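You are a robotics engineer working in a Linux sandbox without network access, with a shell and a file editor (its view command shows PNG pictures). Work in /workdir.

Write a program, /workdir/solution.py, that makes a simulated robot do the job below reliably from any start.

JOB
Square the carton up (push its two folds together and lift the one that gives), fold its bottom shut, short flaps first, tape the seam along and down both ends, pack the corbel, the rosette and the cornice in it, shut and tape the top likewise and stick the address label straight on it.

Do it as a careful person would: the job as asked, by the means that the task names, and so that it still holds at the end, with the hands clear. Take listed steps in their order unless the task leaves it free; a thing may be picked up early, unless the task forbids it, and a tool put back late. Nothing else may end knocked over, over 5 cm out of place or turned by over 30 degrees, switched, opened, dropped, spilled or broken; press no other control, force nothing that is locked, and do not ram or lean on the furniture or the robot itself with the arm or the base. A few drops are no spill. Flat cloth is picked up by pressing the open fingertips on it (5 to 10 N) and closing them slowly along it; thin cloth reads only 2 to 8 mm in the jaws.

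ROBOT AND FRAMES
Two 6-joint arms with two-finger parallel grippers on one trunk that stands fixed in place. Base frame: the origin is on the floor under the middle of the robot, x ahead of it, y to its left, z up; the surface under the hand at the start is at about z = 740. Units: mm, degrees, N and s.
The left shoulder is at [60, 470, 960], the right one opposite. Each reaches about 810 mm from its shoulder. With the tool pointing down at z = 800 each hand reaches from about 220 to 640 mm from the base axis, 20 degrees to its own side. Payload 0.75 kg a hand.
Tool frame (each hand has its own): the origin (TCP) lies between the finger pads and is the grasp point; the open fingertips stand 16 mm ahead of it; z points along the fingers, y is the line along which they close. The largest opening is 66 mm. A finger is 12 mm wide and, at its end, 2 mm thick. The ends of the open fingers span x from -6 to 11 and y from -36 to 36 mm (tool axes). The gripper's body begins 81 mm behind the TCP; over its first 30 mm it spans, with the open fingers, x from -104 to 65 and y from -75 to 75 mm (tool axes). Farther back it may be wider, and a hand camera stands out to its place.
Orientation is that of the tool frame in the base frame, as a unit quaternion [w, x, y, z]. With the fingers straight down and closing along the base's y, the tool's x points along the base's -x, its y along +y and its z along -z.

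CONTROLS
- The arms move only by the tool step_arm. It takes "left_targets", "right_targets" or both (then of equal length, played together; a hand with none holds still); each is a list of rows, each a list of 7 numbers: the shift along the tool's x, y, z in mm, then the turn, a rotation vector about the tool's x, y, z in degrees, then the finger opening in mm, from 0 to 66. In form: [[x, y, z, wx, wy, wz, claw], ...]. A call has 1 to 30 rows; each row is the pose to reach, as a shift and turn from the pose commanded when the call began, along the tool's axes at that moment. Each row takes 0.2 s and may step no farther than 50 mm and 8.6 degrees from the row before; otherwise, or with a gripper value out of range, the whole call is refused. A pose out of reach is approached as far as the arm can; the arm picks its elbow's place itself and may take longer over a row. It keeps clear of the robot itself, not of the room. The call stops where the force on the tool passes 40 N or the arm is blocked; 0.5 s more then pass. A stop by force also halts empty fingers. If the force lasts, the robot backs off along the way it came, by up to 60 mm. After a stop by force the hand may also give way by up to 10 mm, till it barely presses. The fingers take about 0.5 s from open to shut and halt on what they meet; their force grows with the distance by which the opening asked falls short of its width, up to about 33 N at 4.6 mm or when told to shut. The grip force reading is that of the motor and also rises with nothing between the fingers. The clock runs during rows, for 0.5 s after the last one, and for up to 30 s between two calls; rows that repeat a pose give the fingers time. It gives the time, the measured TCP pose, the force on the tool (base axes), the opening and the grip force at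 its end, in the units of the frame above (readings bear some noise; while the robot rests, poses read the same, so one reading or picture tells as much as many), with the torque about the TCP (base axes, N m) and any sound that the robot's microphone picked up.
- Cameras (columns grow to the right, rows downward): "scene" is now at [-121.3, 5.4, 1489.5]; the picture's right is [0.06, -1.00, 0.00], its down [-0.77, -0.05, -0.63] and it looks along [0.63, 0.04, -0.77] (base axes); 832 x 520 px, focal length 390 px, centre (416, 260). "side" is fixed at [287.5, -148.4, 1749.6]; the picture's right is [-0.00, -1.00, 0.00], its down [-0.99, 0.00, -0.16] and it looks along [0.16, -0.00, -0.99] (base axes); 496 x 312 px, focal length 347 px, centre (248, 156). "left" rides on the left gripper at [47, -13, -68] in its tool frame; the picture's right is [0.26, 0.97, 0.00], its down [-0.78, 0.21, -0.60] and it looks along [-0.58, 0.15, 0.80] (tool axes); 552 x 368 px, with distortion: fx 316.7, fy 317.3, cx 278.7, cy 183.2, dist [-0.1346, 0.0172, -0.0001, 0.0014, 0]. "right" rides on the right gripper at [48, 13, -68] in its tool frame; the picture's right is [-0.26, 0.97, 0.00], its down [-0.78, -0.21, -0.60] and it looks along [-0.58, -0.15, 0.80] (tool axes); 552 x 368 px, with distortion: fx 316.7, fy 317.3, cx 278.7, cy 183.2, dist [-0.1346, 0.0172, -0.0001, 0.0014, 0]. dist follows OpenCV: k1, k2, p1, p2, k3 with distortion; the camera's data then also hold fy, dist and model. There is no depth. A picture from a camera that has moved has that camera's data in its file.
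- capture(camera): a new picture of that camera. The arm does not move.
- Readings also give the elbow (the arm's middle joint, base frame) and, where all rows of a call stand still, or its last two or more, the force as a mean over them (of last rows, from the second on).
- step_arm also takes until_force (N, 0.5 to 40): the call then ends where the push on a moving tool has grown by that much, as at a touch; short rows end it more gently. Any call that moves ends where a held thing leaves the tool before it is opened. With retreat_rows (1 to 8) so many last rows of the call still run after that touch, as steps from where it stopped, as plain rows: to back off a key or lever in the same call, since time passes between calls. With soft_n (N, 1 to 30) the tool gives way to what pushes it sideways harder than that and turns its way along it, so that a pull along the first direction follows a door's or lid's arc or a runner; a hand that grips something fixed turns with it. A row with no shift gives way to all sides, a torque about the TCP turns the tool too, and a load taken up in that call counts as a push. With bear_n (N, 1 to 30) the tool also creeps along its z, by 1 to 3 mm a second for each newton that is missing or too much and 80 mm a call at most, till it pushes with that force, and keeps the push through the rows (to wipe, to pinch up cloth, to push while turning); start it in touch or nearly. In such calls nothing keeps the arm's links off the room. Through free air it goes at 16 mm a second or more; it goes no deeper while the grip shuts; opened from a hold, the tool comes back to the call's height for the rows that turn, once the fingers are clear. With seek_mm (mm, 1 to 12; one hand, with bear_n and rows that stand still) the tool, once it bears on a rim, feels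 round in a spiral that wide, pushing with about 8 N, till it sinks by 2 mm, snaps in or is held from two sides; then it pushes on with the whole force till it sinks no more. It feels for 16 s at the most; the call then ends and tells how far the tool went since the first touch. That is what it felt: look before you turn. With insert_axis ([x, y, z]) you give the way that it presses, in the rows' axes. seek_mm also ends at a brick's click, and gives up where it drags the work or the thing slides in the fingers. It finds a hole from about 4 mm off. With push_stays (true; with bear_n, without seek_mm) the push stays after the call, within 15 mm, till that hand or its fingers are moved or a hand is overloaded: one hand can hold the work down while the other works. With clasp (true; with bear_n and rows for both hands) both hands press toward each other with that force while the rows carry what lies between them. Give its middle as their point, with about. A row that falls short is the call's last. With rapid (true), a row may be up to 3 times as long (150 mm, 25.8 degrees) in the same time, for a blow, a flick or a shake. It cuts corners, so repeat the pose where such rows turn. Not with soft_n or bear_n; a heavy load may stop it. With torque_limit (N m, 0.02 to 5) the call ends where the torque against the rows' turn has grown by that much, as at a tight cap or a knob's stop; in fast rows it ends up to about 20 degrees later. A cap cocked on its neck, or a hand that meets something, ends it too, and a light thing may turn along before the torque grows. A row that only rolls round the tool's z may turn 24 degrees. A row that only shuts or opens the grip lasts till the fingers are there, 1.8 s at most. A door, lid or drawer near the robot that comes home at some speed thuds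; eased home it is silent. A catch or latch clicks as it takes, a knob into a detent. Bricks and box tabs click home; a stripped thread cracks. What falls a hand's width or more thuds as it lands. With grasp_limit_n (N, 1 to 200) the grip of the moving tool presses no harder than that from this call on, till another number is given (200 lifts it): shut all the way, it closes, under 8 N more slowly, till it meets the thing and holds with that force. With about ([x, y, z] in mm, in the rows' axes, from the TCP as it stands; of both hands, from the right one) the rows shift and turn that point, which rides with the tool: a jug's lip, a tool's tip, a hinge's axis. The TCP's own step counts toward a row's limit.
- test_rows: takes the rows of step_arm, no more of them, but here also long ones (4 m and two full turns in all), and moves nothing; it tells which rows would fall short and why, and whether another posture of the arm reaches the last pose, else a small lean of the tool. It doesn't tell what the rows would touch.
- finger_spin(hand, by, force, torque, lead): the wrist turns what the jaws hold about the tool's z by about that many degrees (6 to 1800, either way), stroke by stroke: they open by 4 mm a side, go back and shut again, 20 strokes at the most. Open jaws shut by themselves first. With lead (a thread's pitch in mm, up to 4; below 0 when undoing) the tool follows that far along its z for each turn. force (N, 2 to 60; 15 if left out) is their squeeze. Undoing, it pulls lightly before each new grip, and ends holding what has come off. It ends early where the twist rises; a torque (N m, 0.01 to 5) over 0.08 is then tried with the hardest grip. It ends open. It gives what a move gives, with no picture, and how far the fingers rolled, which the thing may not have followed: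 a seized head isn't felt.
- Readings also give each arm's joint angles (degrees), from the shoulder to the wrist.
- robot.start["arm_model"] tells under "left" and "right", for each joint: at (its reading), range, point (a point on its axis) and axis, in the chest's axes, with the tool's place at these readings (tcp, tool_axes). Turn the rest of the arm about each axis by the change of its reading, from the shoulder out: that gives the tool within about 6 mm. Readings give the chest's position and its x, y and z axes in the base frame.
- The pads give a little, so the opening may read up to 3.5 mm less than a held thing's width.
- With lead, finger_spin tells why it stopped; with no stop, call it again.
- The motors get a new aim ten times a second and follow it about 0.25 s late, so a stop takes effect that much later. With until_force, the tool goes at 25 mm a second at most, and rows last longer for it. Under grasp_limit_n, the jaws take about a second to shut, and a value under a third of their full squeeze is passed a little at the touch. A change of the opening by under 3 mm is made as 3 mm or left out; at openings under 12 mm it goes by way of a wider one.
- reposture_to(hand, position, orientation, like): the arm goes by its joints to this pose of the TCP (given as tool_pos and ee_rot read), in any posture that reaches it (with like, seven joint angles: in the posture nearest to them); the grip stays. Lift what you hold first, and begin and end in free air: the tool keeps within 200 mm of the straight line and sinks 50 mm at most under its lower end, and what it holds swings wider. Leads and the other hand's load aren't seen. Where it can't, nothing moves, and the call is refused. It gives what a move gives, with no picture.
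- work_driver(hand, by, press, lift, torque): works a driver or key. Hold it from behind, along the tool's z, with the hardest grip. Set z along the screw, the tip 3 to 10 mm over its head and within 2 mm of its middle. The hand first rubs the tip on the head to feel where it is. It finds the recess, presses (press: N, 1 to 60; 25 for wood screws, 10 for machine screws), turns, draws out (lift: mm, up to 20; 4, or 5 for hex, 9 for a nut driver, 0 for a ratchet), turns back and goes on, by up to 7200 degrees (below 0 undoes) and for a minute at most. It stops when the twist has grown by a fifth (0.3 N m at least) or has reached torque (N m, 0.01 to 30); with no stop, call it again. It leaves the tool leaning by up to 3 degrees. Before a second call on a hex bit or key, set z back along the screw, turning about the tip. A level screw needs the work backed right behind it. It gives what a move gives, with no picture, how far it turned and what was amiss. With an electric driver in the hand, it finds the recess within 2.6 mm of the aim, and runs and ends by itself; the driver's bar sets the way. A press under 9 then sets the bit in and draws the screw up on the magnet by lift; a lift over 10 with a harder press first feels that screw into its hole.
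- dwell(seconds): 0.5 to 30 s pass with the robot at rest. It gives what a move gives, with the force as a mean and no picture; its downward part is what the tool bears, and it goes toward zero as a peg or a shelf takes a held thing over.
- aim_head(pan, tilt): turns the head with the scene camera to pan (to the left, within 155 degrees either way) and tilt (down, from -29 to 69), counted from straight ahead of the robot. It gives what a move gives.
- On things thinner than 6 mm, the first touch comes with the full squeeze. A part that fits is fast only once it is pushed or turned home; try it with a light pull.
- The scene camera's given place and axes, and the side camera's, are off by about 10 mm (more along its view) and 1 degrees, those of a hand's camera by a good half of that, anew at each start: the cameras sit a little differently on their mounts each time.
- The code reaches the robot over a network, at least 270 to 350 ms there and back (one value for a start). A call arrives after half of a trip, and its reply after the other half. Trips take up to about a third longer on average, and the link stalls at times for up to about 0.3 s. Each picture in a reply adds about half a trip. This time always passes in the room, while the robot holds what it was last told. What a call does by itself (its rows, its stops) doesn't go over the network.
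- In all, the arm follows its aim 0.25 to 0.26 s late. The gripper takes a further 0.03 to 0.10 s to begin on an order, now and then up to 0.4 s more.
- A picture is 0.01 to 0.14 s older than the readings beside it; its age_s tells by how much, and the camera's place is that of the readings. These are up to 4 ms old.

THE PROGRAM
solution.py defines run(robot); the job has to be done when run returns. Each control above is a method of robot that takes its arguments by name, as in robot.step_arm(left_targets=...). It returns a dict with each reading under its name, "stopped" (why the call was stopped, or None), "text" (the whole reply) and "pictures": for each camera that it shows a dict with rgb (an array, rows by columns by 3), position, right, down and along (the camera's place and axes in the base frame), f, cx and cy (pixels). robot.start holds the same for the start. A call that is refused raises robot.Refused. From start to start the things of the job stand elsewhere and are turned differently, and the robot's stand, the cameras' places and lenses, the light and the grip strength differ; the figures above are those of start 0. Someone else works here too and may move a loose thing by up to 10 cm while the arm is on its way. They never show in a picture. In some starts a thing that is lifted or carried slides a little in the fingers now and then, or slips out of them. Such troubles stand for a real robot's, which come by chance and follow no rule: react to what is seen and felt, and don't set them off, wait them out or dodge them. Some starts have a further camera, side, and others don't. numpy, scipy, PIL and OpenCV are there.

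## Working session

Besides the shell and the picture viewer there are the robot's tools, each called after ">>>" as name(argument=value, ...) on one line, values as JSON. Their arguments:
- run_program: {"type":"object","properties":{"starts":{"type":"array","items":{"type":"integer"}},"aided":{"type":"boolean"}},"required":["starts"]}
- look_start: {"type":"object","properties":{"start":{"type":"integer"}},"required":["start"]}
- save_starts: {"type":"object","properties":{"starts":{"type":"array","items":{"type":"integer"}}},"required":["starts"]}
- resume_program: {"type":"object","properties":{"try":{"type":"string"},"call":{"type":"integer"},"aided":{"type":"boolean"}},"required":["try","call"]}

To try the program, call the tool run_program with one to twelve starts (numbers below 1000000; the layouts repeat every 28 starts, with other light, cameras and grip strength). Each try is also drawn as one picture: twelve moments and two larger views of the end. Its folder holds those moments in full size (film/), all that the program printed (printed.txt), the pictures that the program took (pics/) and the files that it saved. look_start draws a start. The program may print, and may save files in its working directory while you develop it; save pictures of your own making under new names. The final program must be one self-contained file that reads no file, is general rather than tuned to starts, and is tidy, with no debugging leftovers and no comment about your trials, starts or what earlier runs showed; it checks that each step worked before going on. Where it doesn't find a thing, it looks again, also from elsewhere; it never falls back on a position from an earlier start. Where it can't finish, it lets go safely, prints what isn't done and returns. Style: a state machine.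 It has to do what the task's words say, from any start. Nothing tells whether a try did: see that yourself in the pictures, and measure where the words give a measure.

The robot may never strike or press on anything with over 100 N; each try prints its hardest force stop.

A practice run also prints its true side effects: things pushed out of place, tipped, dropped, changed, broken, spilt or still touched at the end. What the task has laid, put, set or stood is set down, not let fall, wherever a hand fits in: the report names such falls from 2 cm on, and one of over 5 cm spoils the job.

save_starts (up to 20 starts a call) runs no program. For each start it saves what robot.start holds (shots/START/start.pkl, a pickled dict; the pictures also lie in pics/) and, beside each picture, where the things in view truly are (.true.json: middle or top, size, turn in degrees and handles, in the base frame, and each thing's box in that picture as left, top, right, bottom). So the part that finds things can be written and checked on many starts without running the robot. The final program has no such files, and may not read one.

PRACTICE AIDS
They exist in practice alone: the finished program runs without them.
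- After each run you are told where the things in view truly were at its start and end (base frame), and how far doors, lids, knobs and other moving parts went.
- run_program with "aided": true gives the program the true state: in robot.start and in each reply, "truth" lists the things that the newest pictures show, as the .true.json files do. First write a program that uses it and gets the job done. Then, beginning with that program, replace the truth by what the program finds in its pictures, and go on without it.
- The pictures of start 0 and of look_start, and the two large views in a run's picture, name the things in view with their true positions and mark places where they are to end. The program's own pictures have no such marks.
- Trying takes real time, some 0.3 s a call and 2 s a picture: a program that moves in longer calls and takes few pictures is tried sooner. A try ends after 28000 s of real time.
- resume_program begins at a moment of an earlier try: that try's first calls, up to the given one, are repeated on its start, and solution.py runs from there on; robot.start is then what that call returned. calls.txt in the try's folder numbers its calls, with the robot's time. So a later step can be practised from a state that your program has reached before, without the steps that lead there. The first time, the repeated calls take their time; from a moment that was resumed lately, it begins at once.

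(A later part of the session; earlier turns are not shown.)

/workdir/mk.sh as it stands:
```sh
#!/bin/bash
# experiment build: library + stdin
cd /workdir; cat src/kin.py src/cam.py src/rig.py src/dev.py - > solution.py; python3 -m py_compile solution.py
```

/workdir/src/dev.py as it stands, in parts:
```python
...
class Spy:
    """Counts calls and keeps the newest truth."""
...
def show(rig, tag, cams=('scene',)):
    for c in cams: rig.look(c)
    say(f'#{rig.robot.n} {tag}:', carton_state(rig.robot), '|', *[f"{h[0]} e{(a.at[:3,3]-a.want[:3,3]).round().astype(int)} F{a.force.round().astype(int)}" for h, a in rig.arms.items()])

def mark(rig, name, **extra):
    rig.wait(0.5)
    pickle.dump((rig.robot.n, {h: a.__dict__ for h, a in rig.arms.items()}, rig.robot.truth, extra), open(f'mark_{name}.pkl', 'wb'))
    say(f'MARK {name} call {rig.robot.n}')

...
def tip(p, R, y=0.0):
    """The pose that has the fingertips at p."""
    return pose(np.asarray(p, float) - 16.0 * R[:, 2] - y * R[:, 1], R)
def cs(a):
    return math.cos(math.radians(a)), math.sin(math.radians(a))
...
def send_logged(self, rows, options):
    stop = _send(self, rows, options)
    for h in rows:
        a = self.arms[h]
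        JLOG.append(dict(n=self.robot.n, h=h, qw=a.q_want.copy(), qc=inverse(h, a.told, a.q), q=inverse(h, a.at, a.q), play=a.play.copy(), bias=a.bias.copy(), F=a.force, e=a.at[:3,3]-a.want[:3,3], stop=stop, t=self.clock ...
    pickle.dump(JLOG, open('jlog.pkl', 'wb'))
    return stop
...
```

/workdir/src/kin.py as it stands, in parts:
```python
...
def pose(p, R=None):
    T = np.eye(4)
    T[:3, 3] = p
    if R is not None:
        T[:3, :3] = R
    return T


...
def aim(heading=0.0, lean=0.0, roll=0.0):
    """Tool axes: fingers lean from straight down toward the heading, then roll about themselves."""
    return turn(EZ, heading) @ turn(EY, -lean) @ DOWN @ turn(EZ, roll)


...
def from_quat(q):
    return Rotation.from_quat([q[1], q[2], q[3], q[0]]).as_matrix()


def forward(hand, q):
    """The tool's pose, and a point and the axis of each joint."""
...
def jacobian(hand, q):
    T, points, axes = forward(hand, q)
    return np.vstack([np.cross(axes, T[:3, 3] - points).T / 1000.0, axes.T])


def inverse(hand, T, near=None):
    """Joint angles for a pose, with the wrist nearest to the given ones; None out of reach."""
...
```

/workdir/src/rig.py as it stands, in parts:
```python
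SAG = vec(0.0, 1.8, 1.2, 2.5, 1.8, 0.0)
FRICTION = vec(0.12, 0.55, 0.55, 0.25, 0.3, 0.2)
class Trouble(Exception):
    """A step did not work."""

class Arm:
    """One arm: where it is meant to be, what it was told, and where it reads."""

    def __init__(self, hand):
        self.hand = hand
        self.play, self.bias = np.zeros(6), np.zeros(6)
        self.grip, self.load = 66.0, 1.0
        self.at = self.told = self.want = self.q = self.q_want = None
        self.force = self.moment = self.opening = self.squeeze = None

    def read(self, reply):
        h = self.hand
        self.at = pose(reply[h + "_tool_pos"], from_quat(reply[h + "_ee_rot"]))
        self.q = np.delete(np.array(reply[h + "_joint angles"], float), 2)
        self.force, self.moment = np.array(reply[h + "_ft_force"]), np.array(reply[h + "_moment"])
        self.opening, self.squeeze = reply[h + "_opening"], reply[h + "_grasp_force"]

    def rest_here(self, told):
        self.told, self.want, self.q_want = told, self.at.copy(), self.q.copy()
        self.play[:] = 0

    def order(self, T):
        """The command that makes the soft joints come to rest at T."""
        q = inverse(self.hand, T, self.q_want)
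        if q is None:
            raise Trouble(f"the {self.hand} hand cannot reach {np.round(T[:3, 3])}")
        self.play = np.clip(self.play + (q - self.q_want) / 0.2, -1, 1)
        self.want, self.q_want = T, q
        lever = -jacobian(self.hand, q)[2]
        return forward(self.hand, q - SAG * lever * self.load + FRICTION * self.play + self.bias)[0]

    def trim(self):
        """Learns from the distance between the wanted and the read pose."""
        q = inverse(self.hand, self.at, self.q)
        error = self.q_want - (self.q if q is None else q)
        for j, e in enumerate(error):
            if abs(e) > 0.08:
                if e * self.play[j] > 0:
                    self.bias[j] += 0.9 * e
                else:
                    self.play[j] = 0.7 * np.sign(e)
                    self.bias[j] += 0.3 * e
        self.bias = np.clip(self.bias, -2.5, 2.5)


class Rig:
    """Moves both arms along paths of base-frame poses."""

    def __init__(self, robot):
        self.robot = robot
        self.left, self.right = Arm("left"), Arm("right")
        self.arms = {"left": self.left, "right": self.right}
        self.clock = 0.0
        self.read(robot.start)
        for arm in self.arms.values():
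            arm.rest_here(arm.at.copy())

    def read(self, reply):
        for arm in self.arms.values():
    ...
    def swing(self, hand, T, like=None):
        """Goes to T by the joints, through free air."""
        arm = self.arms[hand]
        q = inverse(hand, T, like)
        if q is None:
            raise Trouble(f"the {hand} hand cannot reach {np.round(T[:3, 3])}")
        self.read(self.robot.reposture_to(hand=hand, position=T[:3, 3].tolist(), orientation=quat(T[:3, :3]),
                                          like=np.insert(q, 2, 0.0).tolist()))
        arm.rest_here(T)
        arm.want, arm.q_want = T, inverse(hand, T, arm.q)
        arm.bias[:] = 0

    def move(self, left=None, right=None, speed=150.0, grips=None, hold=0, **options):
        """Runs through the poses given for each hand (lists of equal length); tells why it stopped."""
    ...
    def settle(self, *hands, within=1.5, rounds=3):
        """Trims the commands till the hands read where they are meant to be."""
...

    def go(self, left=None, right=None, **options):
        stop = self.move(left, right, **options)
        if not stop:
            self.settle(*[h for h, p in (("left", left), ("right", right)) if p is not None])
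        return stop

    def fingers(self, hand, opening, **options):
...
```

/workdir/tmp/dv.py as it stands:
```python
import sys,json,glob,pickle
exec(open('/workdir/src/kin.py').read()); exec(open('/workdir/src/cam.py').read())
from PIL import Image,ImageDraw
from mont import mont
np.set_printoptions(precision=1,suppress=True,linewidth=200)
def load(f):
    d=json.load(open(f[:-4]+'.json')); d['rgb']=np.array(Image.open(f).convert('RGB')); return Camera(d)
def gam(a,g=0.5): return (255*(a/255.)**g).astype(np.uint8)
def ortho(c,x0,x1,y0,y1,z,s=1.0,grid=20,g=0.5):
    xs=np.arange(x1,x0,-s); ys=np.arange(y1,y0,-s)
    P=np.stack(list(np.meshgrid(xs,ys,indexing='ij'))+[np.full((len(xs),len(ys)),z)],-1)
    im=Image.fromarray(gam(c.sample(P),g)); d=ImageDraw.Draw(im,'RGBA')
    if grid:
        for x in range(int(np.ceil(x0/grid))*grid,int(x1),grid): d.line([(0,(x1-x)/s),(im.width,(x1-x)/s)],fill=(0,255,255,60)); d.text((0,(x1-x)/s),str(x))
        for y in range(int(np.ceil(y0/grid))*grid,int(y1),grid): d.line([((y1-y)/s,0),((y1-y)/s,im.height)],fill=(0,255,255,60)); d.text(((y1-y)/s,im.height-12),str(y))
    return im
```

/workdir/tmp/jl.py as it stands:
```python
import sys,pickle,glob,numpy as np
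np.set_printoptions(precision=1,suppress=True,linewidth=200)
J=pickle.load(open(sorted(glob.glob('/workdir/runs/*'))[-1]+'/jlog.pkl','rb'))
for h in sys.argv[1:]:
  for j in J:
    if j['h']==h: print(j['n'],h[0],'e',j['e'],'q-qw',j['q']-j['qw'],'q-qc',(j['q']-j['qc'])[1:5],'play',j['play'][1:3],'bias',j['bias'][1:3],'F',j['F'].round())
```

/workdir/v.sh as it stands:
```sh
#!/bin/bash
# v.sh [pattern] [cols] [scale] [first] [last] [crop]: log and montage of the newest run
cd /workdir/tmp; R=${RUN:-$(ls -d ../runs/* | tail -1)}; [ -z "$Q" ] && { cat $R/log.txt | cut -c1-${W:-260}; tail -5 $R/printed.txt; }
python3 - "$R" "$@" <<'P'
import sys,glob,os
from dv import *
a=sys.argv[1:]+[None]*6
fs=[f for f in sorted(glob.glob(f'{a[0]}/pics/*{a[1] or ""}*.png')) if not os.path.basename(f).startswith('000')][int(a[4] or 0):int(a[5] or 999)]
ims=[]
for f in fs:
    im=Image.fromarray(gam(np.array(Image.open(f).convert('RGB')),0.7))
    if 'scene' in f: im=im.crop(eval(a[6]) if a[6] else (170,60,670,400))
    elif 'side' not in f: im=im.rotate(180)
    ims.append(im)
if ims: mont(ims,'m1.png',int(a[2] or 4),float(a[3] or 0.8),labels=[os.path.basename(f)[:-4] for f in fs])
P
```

View /workdir/tmp/m1.png

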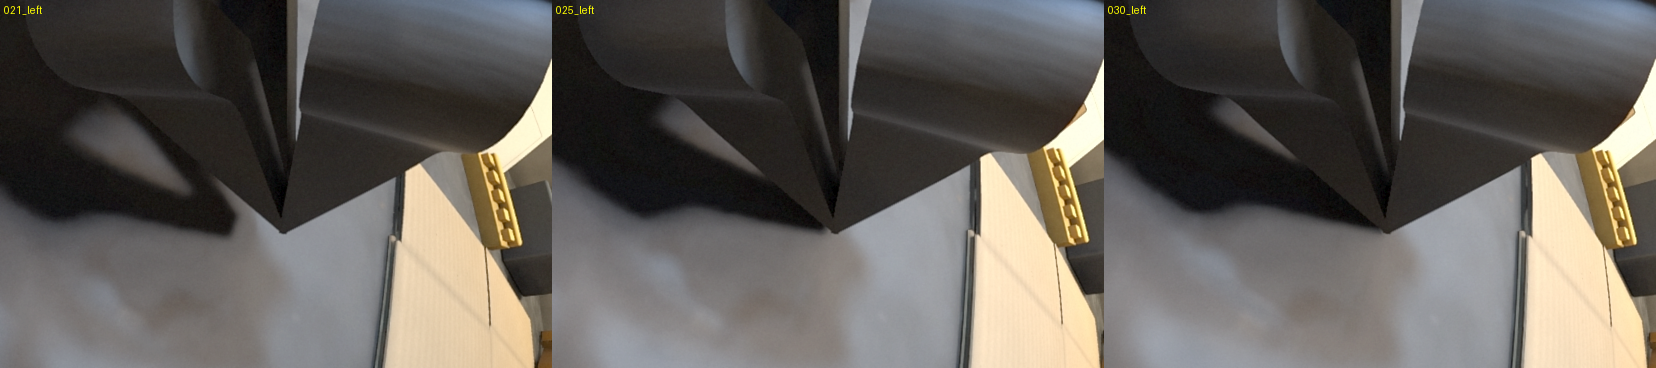

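```bash
cd /workdir; python3 - <<'E'
s=open('/workdir/src/rig.py').read()
a=s.index('class Arm:'); b=s.index('class Rig:')
s=s[:a]+'''class Arm:
    """One arm: where it is meant to be, what it was told, where it reads, and how its joints give."""

    def __init__(self, hand):
        self.hand = hand
        self.play, self.run, self.nudge = np.zeros(6), np.zeros(6), np.zeros(6)
        self.give = np.c_[SAG, FRICTION, np.zeros((6, 2))]
        self.doubt = np.array([np.diag([(0.3 * s) ** 2, (0.5 * f) ** 2, (0.4 * s) ** 2, 0.04])
                               for s, f in zip(SAG, FRICTION)])
        self.grip, self.load = 66.0, 0.0
        self.at = self.told = self.want = self.q = self.q_want = None
        self.force = self.moment = self.opening = self.squeeze = None

    def read(self, reply):
        h = self.hand
        self.at = pose(reply[h + "_tool_pos"], from_quat(reply[h + "_ee_rot"]))
        self.q = np.delete(np.array(reply[h + "_joint angles"], float), 2)
        q = inverse(h, self.at, self.q)
        if q is not None and np.abs(q - self.q).max() < 1.0:
            self.q = q
        self.force, self.moment = np.array(reply[h + "_ft_force"]), np.array(reply[h + "_moment"])
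        self.opening, self.squeeze = reply[h + "_opening"], reply[h + "_grasp_force"]

    def rest_here(self, told, exact=False):
        self.told, self.want, self.q_want = told, self.at.copy(), self.q.copy()
        self.play[:] = self.run[:] = 0
        self.keep_order()
        if not exact:
            self.doubt[:, 3, 3] += (FRICTION + 0.1) ** 2

    def terms(self, q):
        lever = -jacobian(self.hand, q)[2]
        return np.c_[lever, -self.play, lever * self.load, np.ones(6)]

    def keep_order(self, change=0.0):
        q = inverse(self.hand, self.told, self.q_want)
        if q is not None:
            self.nudge = np.clip(q + change - self.q_want + (self.terms(self.q_want) * self.give).sum(1), -3, 3)

    def order(self, T):
        """The command that makes the soft joints come to rest at T."""
        q = inverse(self.hand, T, self.q_want)
        if q is None:
            raise Trouble(f"the {self.hand} hand cannot reach {np.round(T[:3, 3])}")
        dq = q - self.q_want
        self.play = np.clip(self.play + dq / 0.2, -1, 1)
        self.run = np.where(dq * self.run >= 0, self.run + dq, dq)
        self.nudge *= math.exp(-np.abs(dq[:3]).max() / 1.5 - np.abs(dq[3:]).max() / 4.0)
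        self.want, self.q_want = T, q
        return forward(self.hand, q - (self.terms(q) * self.give).sum(1) + self.nudge)[0]

    def learn(self):
        """After a move through free air: a Kalman step on each joint's sag and friction."""
        q = inverse(self.hand, self.told, self.q)
        if q is None:
            return
        for j, x in enumerate(self.terms(self.q_want)):
            if abs(self.run[j]) > 1.0:
                P = self.doubt[j]
                P[3, 3] += 0.01
                gain = P @ x / (x @ P @ x + (0.03 if j < 3 else 0.1))
                self.give[j] += gain * np.clip(self.q[j] - q[j] - x @ self.give[j], -1.5, 1.5)
                P -= np.outer(gain, x @ P)
        self.give[:, 1] = np.clip(self.give[:, 1], 0.3 * FRICTION, 2.5 * FRICTION)
        self.run[:] = 0
        self.keep_order()

    def trim(self):
        """Changes the command by the distance between the wanted and the read pose."""
        error = self.q_want - self.q
        error[np.abs(error) < 0.08] = 0
        play = np.where((error * self.play > 0.5 * np.abs(error)) | (error == 0), self.play, 0.7 * np.sign(error))
        change = 0.9 * error + self.give[:, 1] * (play - self.play)
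        self.play = play
        self.keep_order(change)


'''+s[b:]
s=s.replace('''        arm.rest_here(T)
        arm.want, arm.q_want = T, inverse(hand, T, arm.q)
        arm.bias[:] = 0
''','''        arm.rest_here(T, exact=True)
        arm.give[:, 3], arm.doubt[:, 3, :], arm.doubt[:, :, 3] = 0, 0, 0
        arm.doubt[:, 3, 3] = 0.04
        arm.keep_order()
''')
s=s.replace('''            arm.rest_here(arm.at.copy())

    def read''','''            arm.rest_here(arm.at.copy())

    def read''')
s=s.replace('''    def go(self, left=None, right=None, **options):
        stop = self.move(left, right, **options)
        if not stop:
            self.settle(*[h for h, p in (("left", left), ("right", right)) if p is not None])
        return stop
''','''    def go(self, left=None, right=None, within=1.5, **options):
        """A move through free air that ends where it is meant to."""
        stop = self.move(left, right, **options)
        if not stop:
            hands = [h for h, p in (("left", left), ("right", right)) if p is not None]
            for h in hands:
                self.arms[h].learn()
            self.settle(*hands, within=within)
        return stop
''')
open('/workdir/src/rig.py','w').write(s)
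s=open('/workdir/src/dev.py').read()
s=s.replace("bias=a.bias.copy()","bias=a.give[:,1].copy()")
open('/workdir/src/dev.py','w').write(s)
E
./mk.sh <<'E'
def run(robot):
    rig=Rig(Spy(robot)); L,R=rig.left,rig.right
    X=440
    RL=aim(-90,45,-90); R0=aim(90,8)
    def rr(lean): return aim(90,lean,90)
    def rt(y,z,lean,o=66): return tip([X,y,z],rr(lean),-o/2)
    rig.swing('left',tip([X,80,930],RL)); rig.swing('right',tip([X,-415,930],R0))
    rig.robot.aim_head(pan=-5,tilt=50)
    for dx,z in ((0,850),(60,900),(-40,860),(0,900),(0,800)):
        rig.go(tip([X+dx,55,z],RL),tip([X+dx,-415,z],R0),grips={'left':0,'right':55})
    rig.go(tip([X,55,752],RL),tip([X,-415,750],R0)); 
    rig.move(tip([X,46,738],RL),tip([X,-415,742],R0),speed=40); show(rig,'down')
    rig.move(right=tip([X,-326,743],R0),speed=60); show(rig,'slid')
    rig.move(right=tip([X,-312,744],R0),speed=20); show(rig,'in',('right','left','scene'))
    H=-168
    for a in (5,10,20,30,45,60,75,88):
        c,s=cs(a)
        rig.move(right=tip([X,H-150*c+max(6-a/5,-6),742+150*s-a/10],aim(90,8+a/8)),speed=40); show(rig,f'a{a}')
    rig.move(right=[tip([X,H-150*cs(a)[0]-8,742+150*cs(a)[1]-a/10],aim(90,8+a/8)) for a in (75,60,45,30)],speed=80); 
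    rig.move(right=tip([X,H-170,830],R0));show(rig,'rel')
    mark(rig,'sprung')
    rig.move(right=rt(H-170,830,45),grips={'right':66});
    rig.go(right=rt(H-110,790,45))
    for a,d in ((40,25),(55,30),(70,33),(80,33),(88,33)):
        c,s=cs(a)
        rig.move(right=rt(H-150*c+d*1.414*c,740+150*s-d*1.414*s+4,45),speed=40); show(rig,f'v{a}')
    mark(rig,'up')
E
```

```text
(no output)
```

>>> run_program(starts=[15], aided=true)

```text
start 15: the program ran to its end; ended at 83 s after 65 calls; force stops 0; side effects: sample carton is still touched; picture: runs/013_start15/film.png
truly, at the start (base frame, mm): corbel middle [631.0, -51.0, 765.0], turned -94.0 degrees; carton inside top [398.0, -140.0, 818.0], turned -90.0 degrees; rosette middle [560.0, 111.0, 751.0], turned -10.0 degrees; cornice middle [644.0, -221.0, 757.0], turned -154.0 degrees; address label middle [635.0, -365.0, 815.0], turned -90.0 degrees; mould stock middle [485.0, 760.0, 811.0], turned -90.0 degrees; mould slipper middle [405.0, 560.0, 800.0], turned -90.0 degrees; zinc cornice profile middle [485.0, 820.0, 794.0], turned -90.0 degrees; carton back bottom flap middle [354.0, -290.0, 751.0], turned to 0.0 degrees (shut 90.0, open 0.0); carton back wall middle [440.0, -290.0, 751.0], turned to 178.0 degrees (shut 90.0, open 0.0); packing piece middle [420.0, 880.0, 805.0], turned -90.0 degrees; carton back top flap middle [526.0, -290.0, 751.0], turned to 0.0 degrees (shut 90.0, open 0.0); red tape gun middle [449.0, -521.0, 769.0], turned 2.0 degrees; carton front bottom flap middle [354.0, -140.0, 742.0], turned to 0.0 degrees (shut 90.0, open 0.0); red pillar middle [455.0, 360.0, 784.0], turned -90.0 degrees; carton left bottom flap middle [358.0, -110.0, 748.0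], turned to 0.0 degrees (shut 90.0, open 0.0)
truly, at the end (base frame, mm): carton middle [478.0, -26.0, 747.0], turned -93.0 degrees; corbel middle [631.0, -51.0, 765.0], turned -94.0 degrees; carton inside top [435.0, -21.0, 823.0], turned -93.0 degrees; rosette middle [560.0, 111.0, 751.0], turned -10.0 degrees; cornice middle [645.0, -221.0, 757.0], turned -154.0 degrees; address label middle [635.0, -365.0, 815.0], turned -90.0 degrees; carton left wall middle [479.0, 4.0, 752.0], turned to 2.2 degrees (shut 90.0, open 0.0); carton left bottom flap middle [397.0, 8.0, 751.0], turned to -0.2 degrees (shut 90.0, open 0.0); carton left top flap middle [561.0, 0.0, 753.0], turned to 0.0 degrees (shut 90.0, open 0.0); carton back wall middle [471.0, -176.0, 762.0], turned to 177.8 degrees (shut 90.0, open 0.0); carton back bottom flap middle [385.0, -172.0, 761.0], turned to 0.1 degrees (shut 90.0, open 0.0); brass wing nut middle [440.0, 228.0, 750.0], turned -90.0 degrees; carton front bottom flap middle [391.0, -23.0, 746.0], turned to 0.6 degrees (shut 90.0, open 0.0); push knob middle [525.0, 230.0, 763.0], turned -90.0 degrees; carton front top flap middle [564.0, -30.0, 748.0], turned to 0.1 degrees (shut 90.0, open 0.0); carton back top flap middle [557.0, -179.0, 764.0], turned to -1.6 degrees (shut 90.0, open 0.0)
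truly, parts that move: carton back bottom flap turns from 90 (shut) to 0 (open) degrees: 0 at the start, 0 to 0.1 on the way, 0.1 at the end; carton back wall turns from 90 (shut) to 0 (open) degrees: 178 at the start, 177.8 to 178 on the way, 177.8 at the end; carton back top flap turns from 90 (shut) to 0 (open) degrees: 0 at the start, -1.6 to 0 on the way, -1.6 at the end; carton front bottom flap turns from 90 (shut) to 0 (open) degrees: 0 at the start, 0 to 0.7 on the way, 0.6 at the end; carton left bottom flap turns from 90 (shut) to 0 (open) degrees: 0 at the start, -0.2 to 0 on the way, -0.2 at the end; carton left wall turns from 90 (shut) to 0 (open) degrees: 2 at the start, 2 to 2.2 on the way, 2.2 at the end; carton left top flap turns from 90 (shut) to 0 (open) degrees: 0 at the start, 0 to 0 on the way, 0 at the end; carton front top flap turns from 90 (shut) to 0 (open) degrees: 0 at the start, 0 to 0.1 on the way, 0.1 at the end
```

```bash
cd /workdir; python3 tmp/jl.py left | cut -c1-30,95-135 | head -14; ./v.sh "" 5 0.7 2 18 "(280,120,680,380)"
```

```text
4 l e [-1.2  1.7  1.1] q-qw [ 1. -1.] bias [0.6 0.6] F [-9.  6.  3.]
5 l e [ 0.6 -0.3  0.7] q-qw [ 1. -1.] bias [0.7 0.6] F [-9.  6.  2.]
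6 l e [ 0.7  1.  -3.5] q-qw [-1. -1.] bias [0.7 0.6] F [-12.   7.   0.]
7 l e [ 1.2 -0.4  0.1] q-qw [-0.7 -1. ] bias [0.7 0.6] F [-6.  3. -4.]
10 l e [-3.6  1.1 -4.8] q-qw [ 1.] bias [0.7 0.6] F [ 9. -6. -4.]
11 l e [-1.9  1.5 -2.5] q-qw [-1.  -0.7] bias [0.8 0.3] F [-0.  0. -6.]
12 l e [-0.8 -0.3 -0.1] q-qw [-1.  -0.7] bias [0.8 0.3] F [ 1. -0. -6.]
13 l e [-1.1  1.7 -0.1] q-qw [ 1. -1.] bias [0.8 0.3] F [-10.   6.   2.
14 l e [ 1.8 -0.2 -0.5] q-qw [ 1. -1.] bias [0.8 0.4] F [-9.  6. -0.]
15 l e [ 0.5 -0.4 -1.3] q-qw [-0.7  0.7] bias [0.8 0.4] F [10. -8. -2.]
16 l e [0.8 0.7 3.1] q-qw [-0.1.] bias [0.8 0.4] F [ 3. -0.  4.]
17 l e [-0.9  2.  -2.5] q-qw [ 1.  -0.7] bias [0.8 0.3] F [-9.  6.  4.]
18 l e [ 0.3 -2.6  0.3] q-qw [-0.7 -0.7] bias [0.8 0.3] F [ 1.  0. -4.]
19 l e [-0.4 -0.9 -1.1] q-qw [-0.7  0.7] bias [0.8 0.3] F [-1.  1. -3.]
#25 down: c[] yNone tNone? L=2 B=178 b[0 - 0? 0 ] t[0 - 0 0 ]  | l e[ 2 -1  4] F[-9  8  8] r e[ 1 -1  0] F[0 0 4]
#27 slid: c[] yNone tNone? L=2 B=178 b[0 - 0 0 ] t[0 - 0 0 ]  | l e[ 2 -1  4] F[-6  6  7] r e[ 2 -1  1] F[-7 -3  2]
#31 in: c[446, -61, 742] y-91.0 t0 L=2 B=178 R=2 b[0 -0 0 0 ] t[0 -0 0? 0 ]  | l e[ 3 -1  4] F[-6  6  7] r e[ 5 -9  0] F[-8 -8  5]
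#33 a5: c[448, -60, 744] y-91.0 t1 L=2 B=178 R=2 b[0 -0 0 0 ] t[0 0 0? 0 ]  | l e[5 1 4] F[-5  6  5] r e[ 6 -6 -2] F[ 8  0 -8]
#35 a10: c[447, -59, 748] y-91.0 t4 L=2 B=178 R=2 b[0 -0 0 0 ] t[0 0 0? 0 ]  | l e[6 1 4] F[-4  5  6] r e[ 4 -5 -1] F[ 9  0 -6]
#37 a20: c[448, -58, 756] y-91.0 t8 L=2 B=178 R=2 b[0 -0 0 0 ] t[0 0 0? 0 ]  | l e[6 2 4] F[-5  6  5] r e[ 5 -6 -1] F[ 2 -2 -7]
#39 a30: c[449, -55, 762] y-91.0 t11 L=2 B=178 R=2 b[0 -0 0 0 ] t[0 0 0? 0 ]  | l e[8 3 4] F[-2  5  6] r e[  4 -10  -1] F[ 0 -4 -6]
#41 a45: c[453, -48, 771] y-91.0 t16 L=2 B=178 R=2 b[0 -0 0 0 ] t[0 0 0? 0 ]  | l e[14  8  4] F[-3  8  6] r e[  8 -18  -1] F[ 1 -8 -4]
#43 a60: c[462, -37, 778] y-92.0 t20 L=2 B=178 R=2 b[0 -0 0 0 ] t[0 0 0? 0 ]  | l e[23 17  4] F[ 0 10  7] r e[ 14 -28   0] F[  0 -12  -1]
#45 a75: c[472, -26, 782] y-91.0 t23 L=2 B=178 R=2 b[0 -0 0 0 ] t[0 0 0? 0 ]  | l e[31 25  4] F[-1 15  9] r e[ 27 -51   1] F[ -8 -23   6]
   STOP 46 ['stopped in row 5 (right hand): the arm was blocked; the commanded pose is now the measured one']
#47 a88: c[479, -26, 746] y-92.0 t2 L=2 B=178 R=2 b[-0 -0? 1 0? ] t[0 3 0 0? ]  | l e[0 0 0] F[-2  1  2] r e[0 0 0] F[ 6  2 -1]
#50 rel: c[478, -26, 747] y-93.0 t2 L=2 B=178? R=2 b[-0 -0 1 0? ] t[0 3? 0 0? ]  | l e[0 0 0] F[ 2  0 -1] r e[3 1 7] F[ 7  2 -5]
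MARK sprung call 51
#56 v40: c[478, -26, 747] y-93.0 t2 L=2 B=178 R=2 b[-0 -0 1 0 ] t[0 2? 0? 0? ]  | l e[-1  0  0] F[ 1 -1  0] r e[4 0 2] F[ 0  0 -7]
#58 v55: c[478, -26, 747] y-93.0 t2 L=2 B=178 R=2 b[-0 -0 1 0 ] t[0 2? 0? 0? ]  | l e[-1  0  0] F[1 0 1] r e[5 1 3] F[ 1 -1 -6]
#60 v70: c[478, -26, 747] y-93.0 t2 L=2 B=178 R=2 b[-0 -0 1 0 ] t[0 2? 0? 0? ]  | l e[-1  0  0] F[ 0 -1  0] r e[9 1 7] F[-2 -2 -2]
#62 v80: c[478, -26, 747] y-93.0 t2 L=2 B=178 R=2 b[-0 -0 1 0 ] t[0 2? 0? 0? ]  | l e[-1  0  0] F[0 1 0] r e[6 2 6] F[-6 -3  2]
#64 v88: c[478, -26, 747] y-93.0 t2 L=2 B=178 R=2 b[-0 -0? 1 0 ] t[0 2? 0 0? ]  | l e[-1  0  0] F[0 0 0] r e[6 1 5] F[-6 -4  2]
MARK up call 65
```

```bash
cd /workdir; ls; ls runs; cat v.sh; cat mk.sh
```

```text
__pycache__
mk.sh
pics
runs
shots
solution.py
src
start0
tmp
v.sh
003_start0
004_start0
005_start0
006_start6
007_start6
008_start6
009_start6
010_start15
011_start15
012_start15
013_start15
#!/bin/bash
# v.sh [pattern] [cols] [scale] [first] [last] [crop]: log and montage of the newest run
cd /workdir/tmp; R=${RUN:-$(ls -d ../runs/* | tail -1)}; [ -z "$Q" ] && { cat $R/log.txt | cut -c1-${W:-260}; tail -5 $R/printed.txt; }
python3 - "$R" "$@" <<'P'
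import sys,glob,os
from dv import *
a=sys.argv[1:]+[None]*6
fs=[f for f in sorted(glob.glob(f'{a[0]}/pics/*{a[1] or ""}*.png')) if not os.path.basename(f).startswith('000')][int(a[4] or 0):int(a[5] or 999)]
ims=[]
for f in fs:
    im=Image.fromarray(gam(np.array(Image.open(f).convert('RGB')),0.7))
    if 'scene' in f: im=im.crop(eval(a[6]) if a[6] else (170,60,670,400))
    elif 'side' not in f: im=im.rotate(180)
    ims.append(im)
if ims: mont(ims,'m1.png',int(a[2] or 4),float(a[3] or 0.8),labels=[os.path.basename(f)[:-4] for f in fs])
P
#!/bin/bash
# experiment build: library + stdin
cd /workdir; cat src/kin.py src/cam.py src/rig.py src/dev.py - > solution.py; python3 -m py_compile solution.py
```

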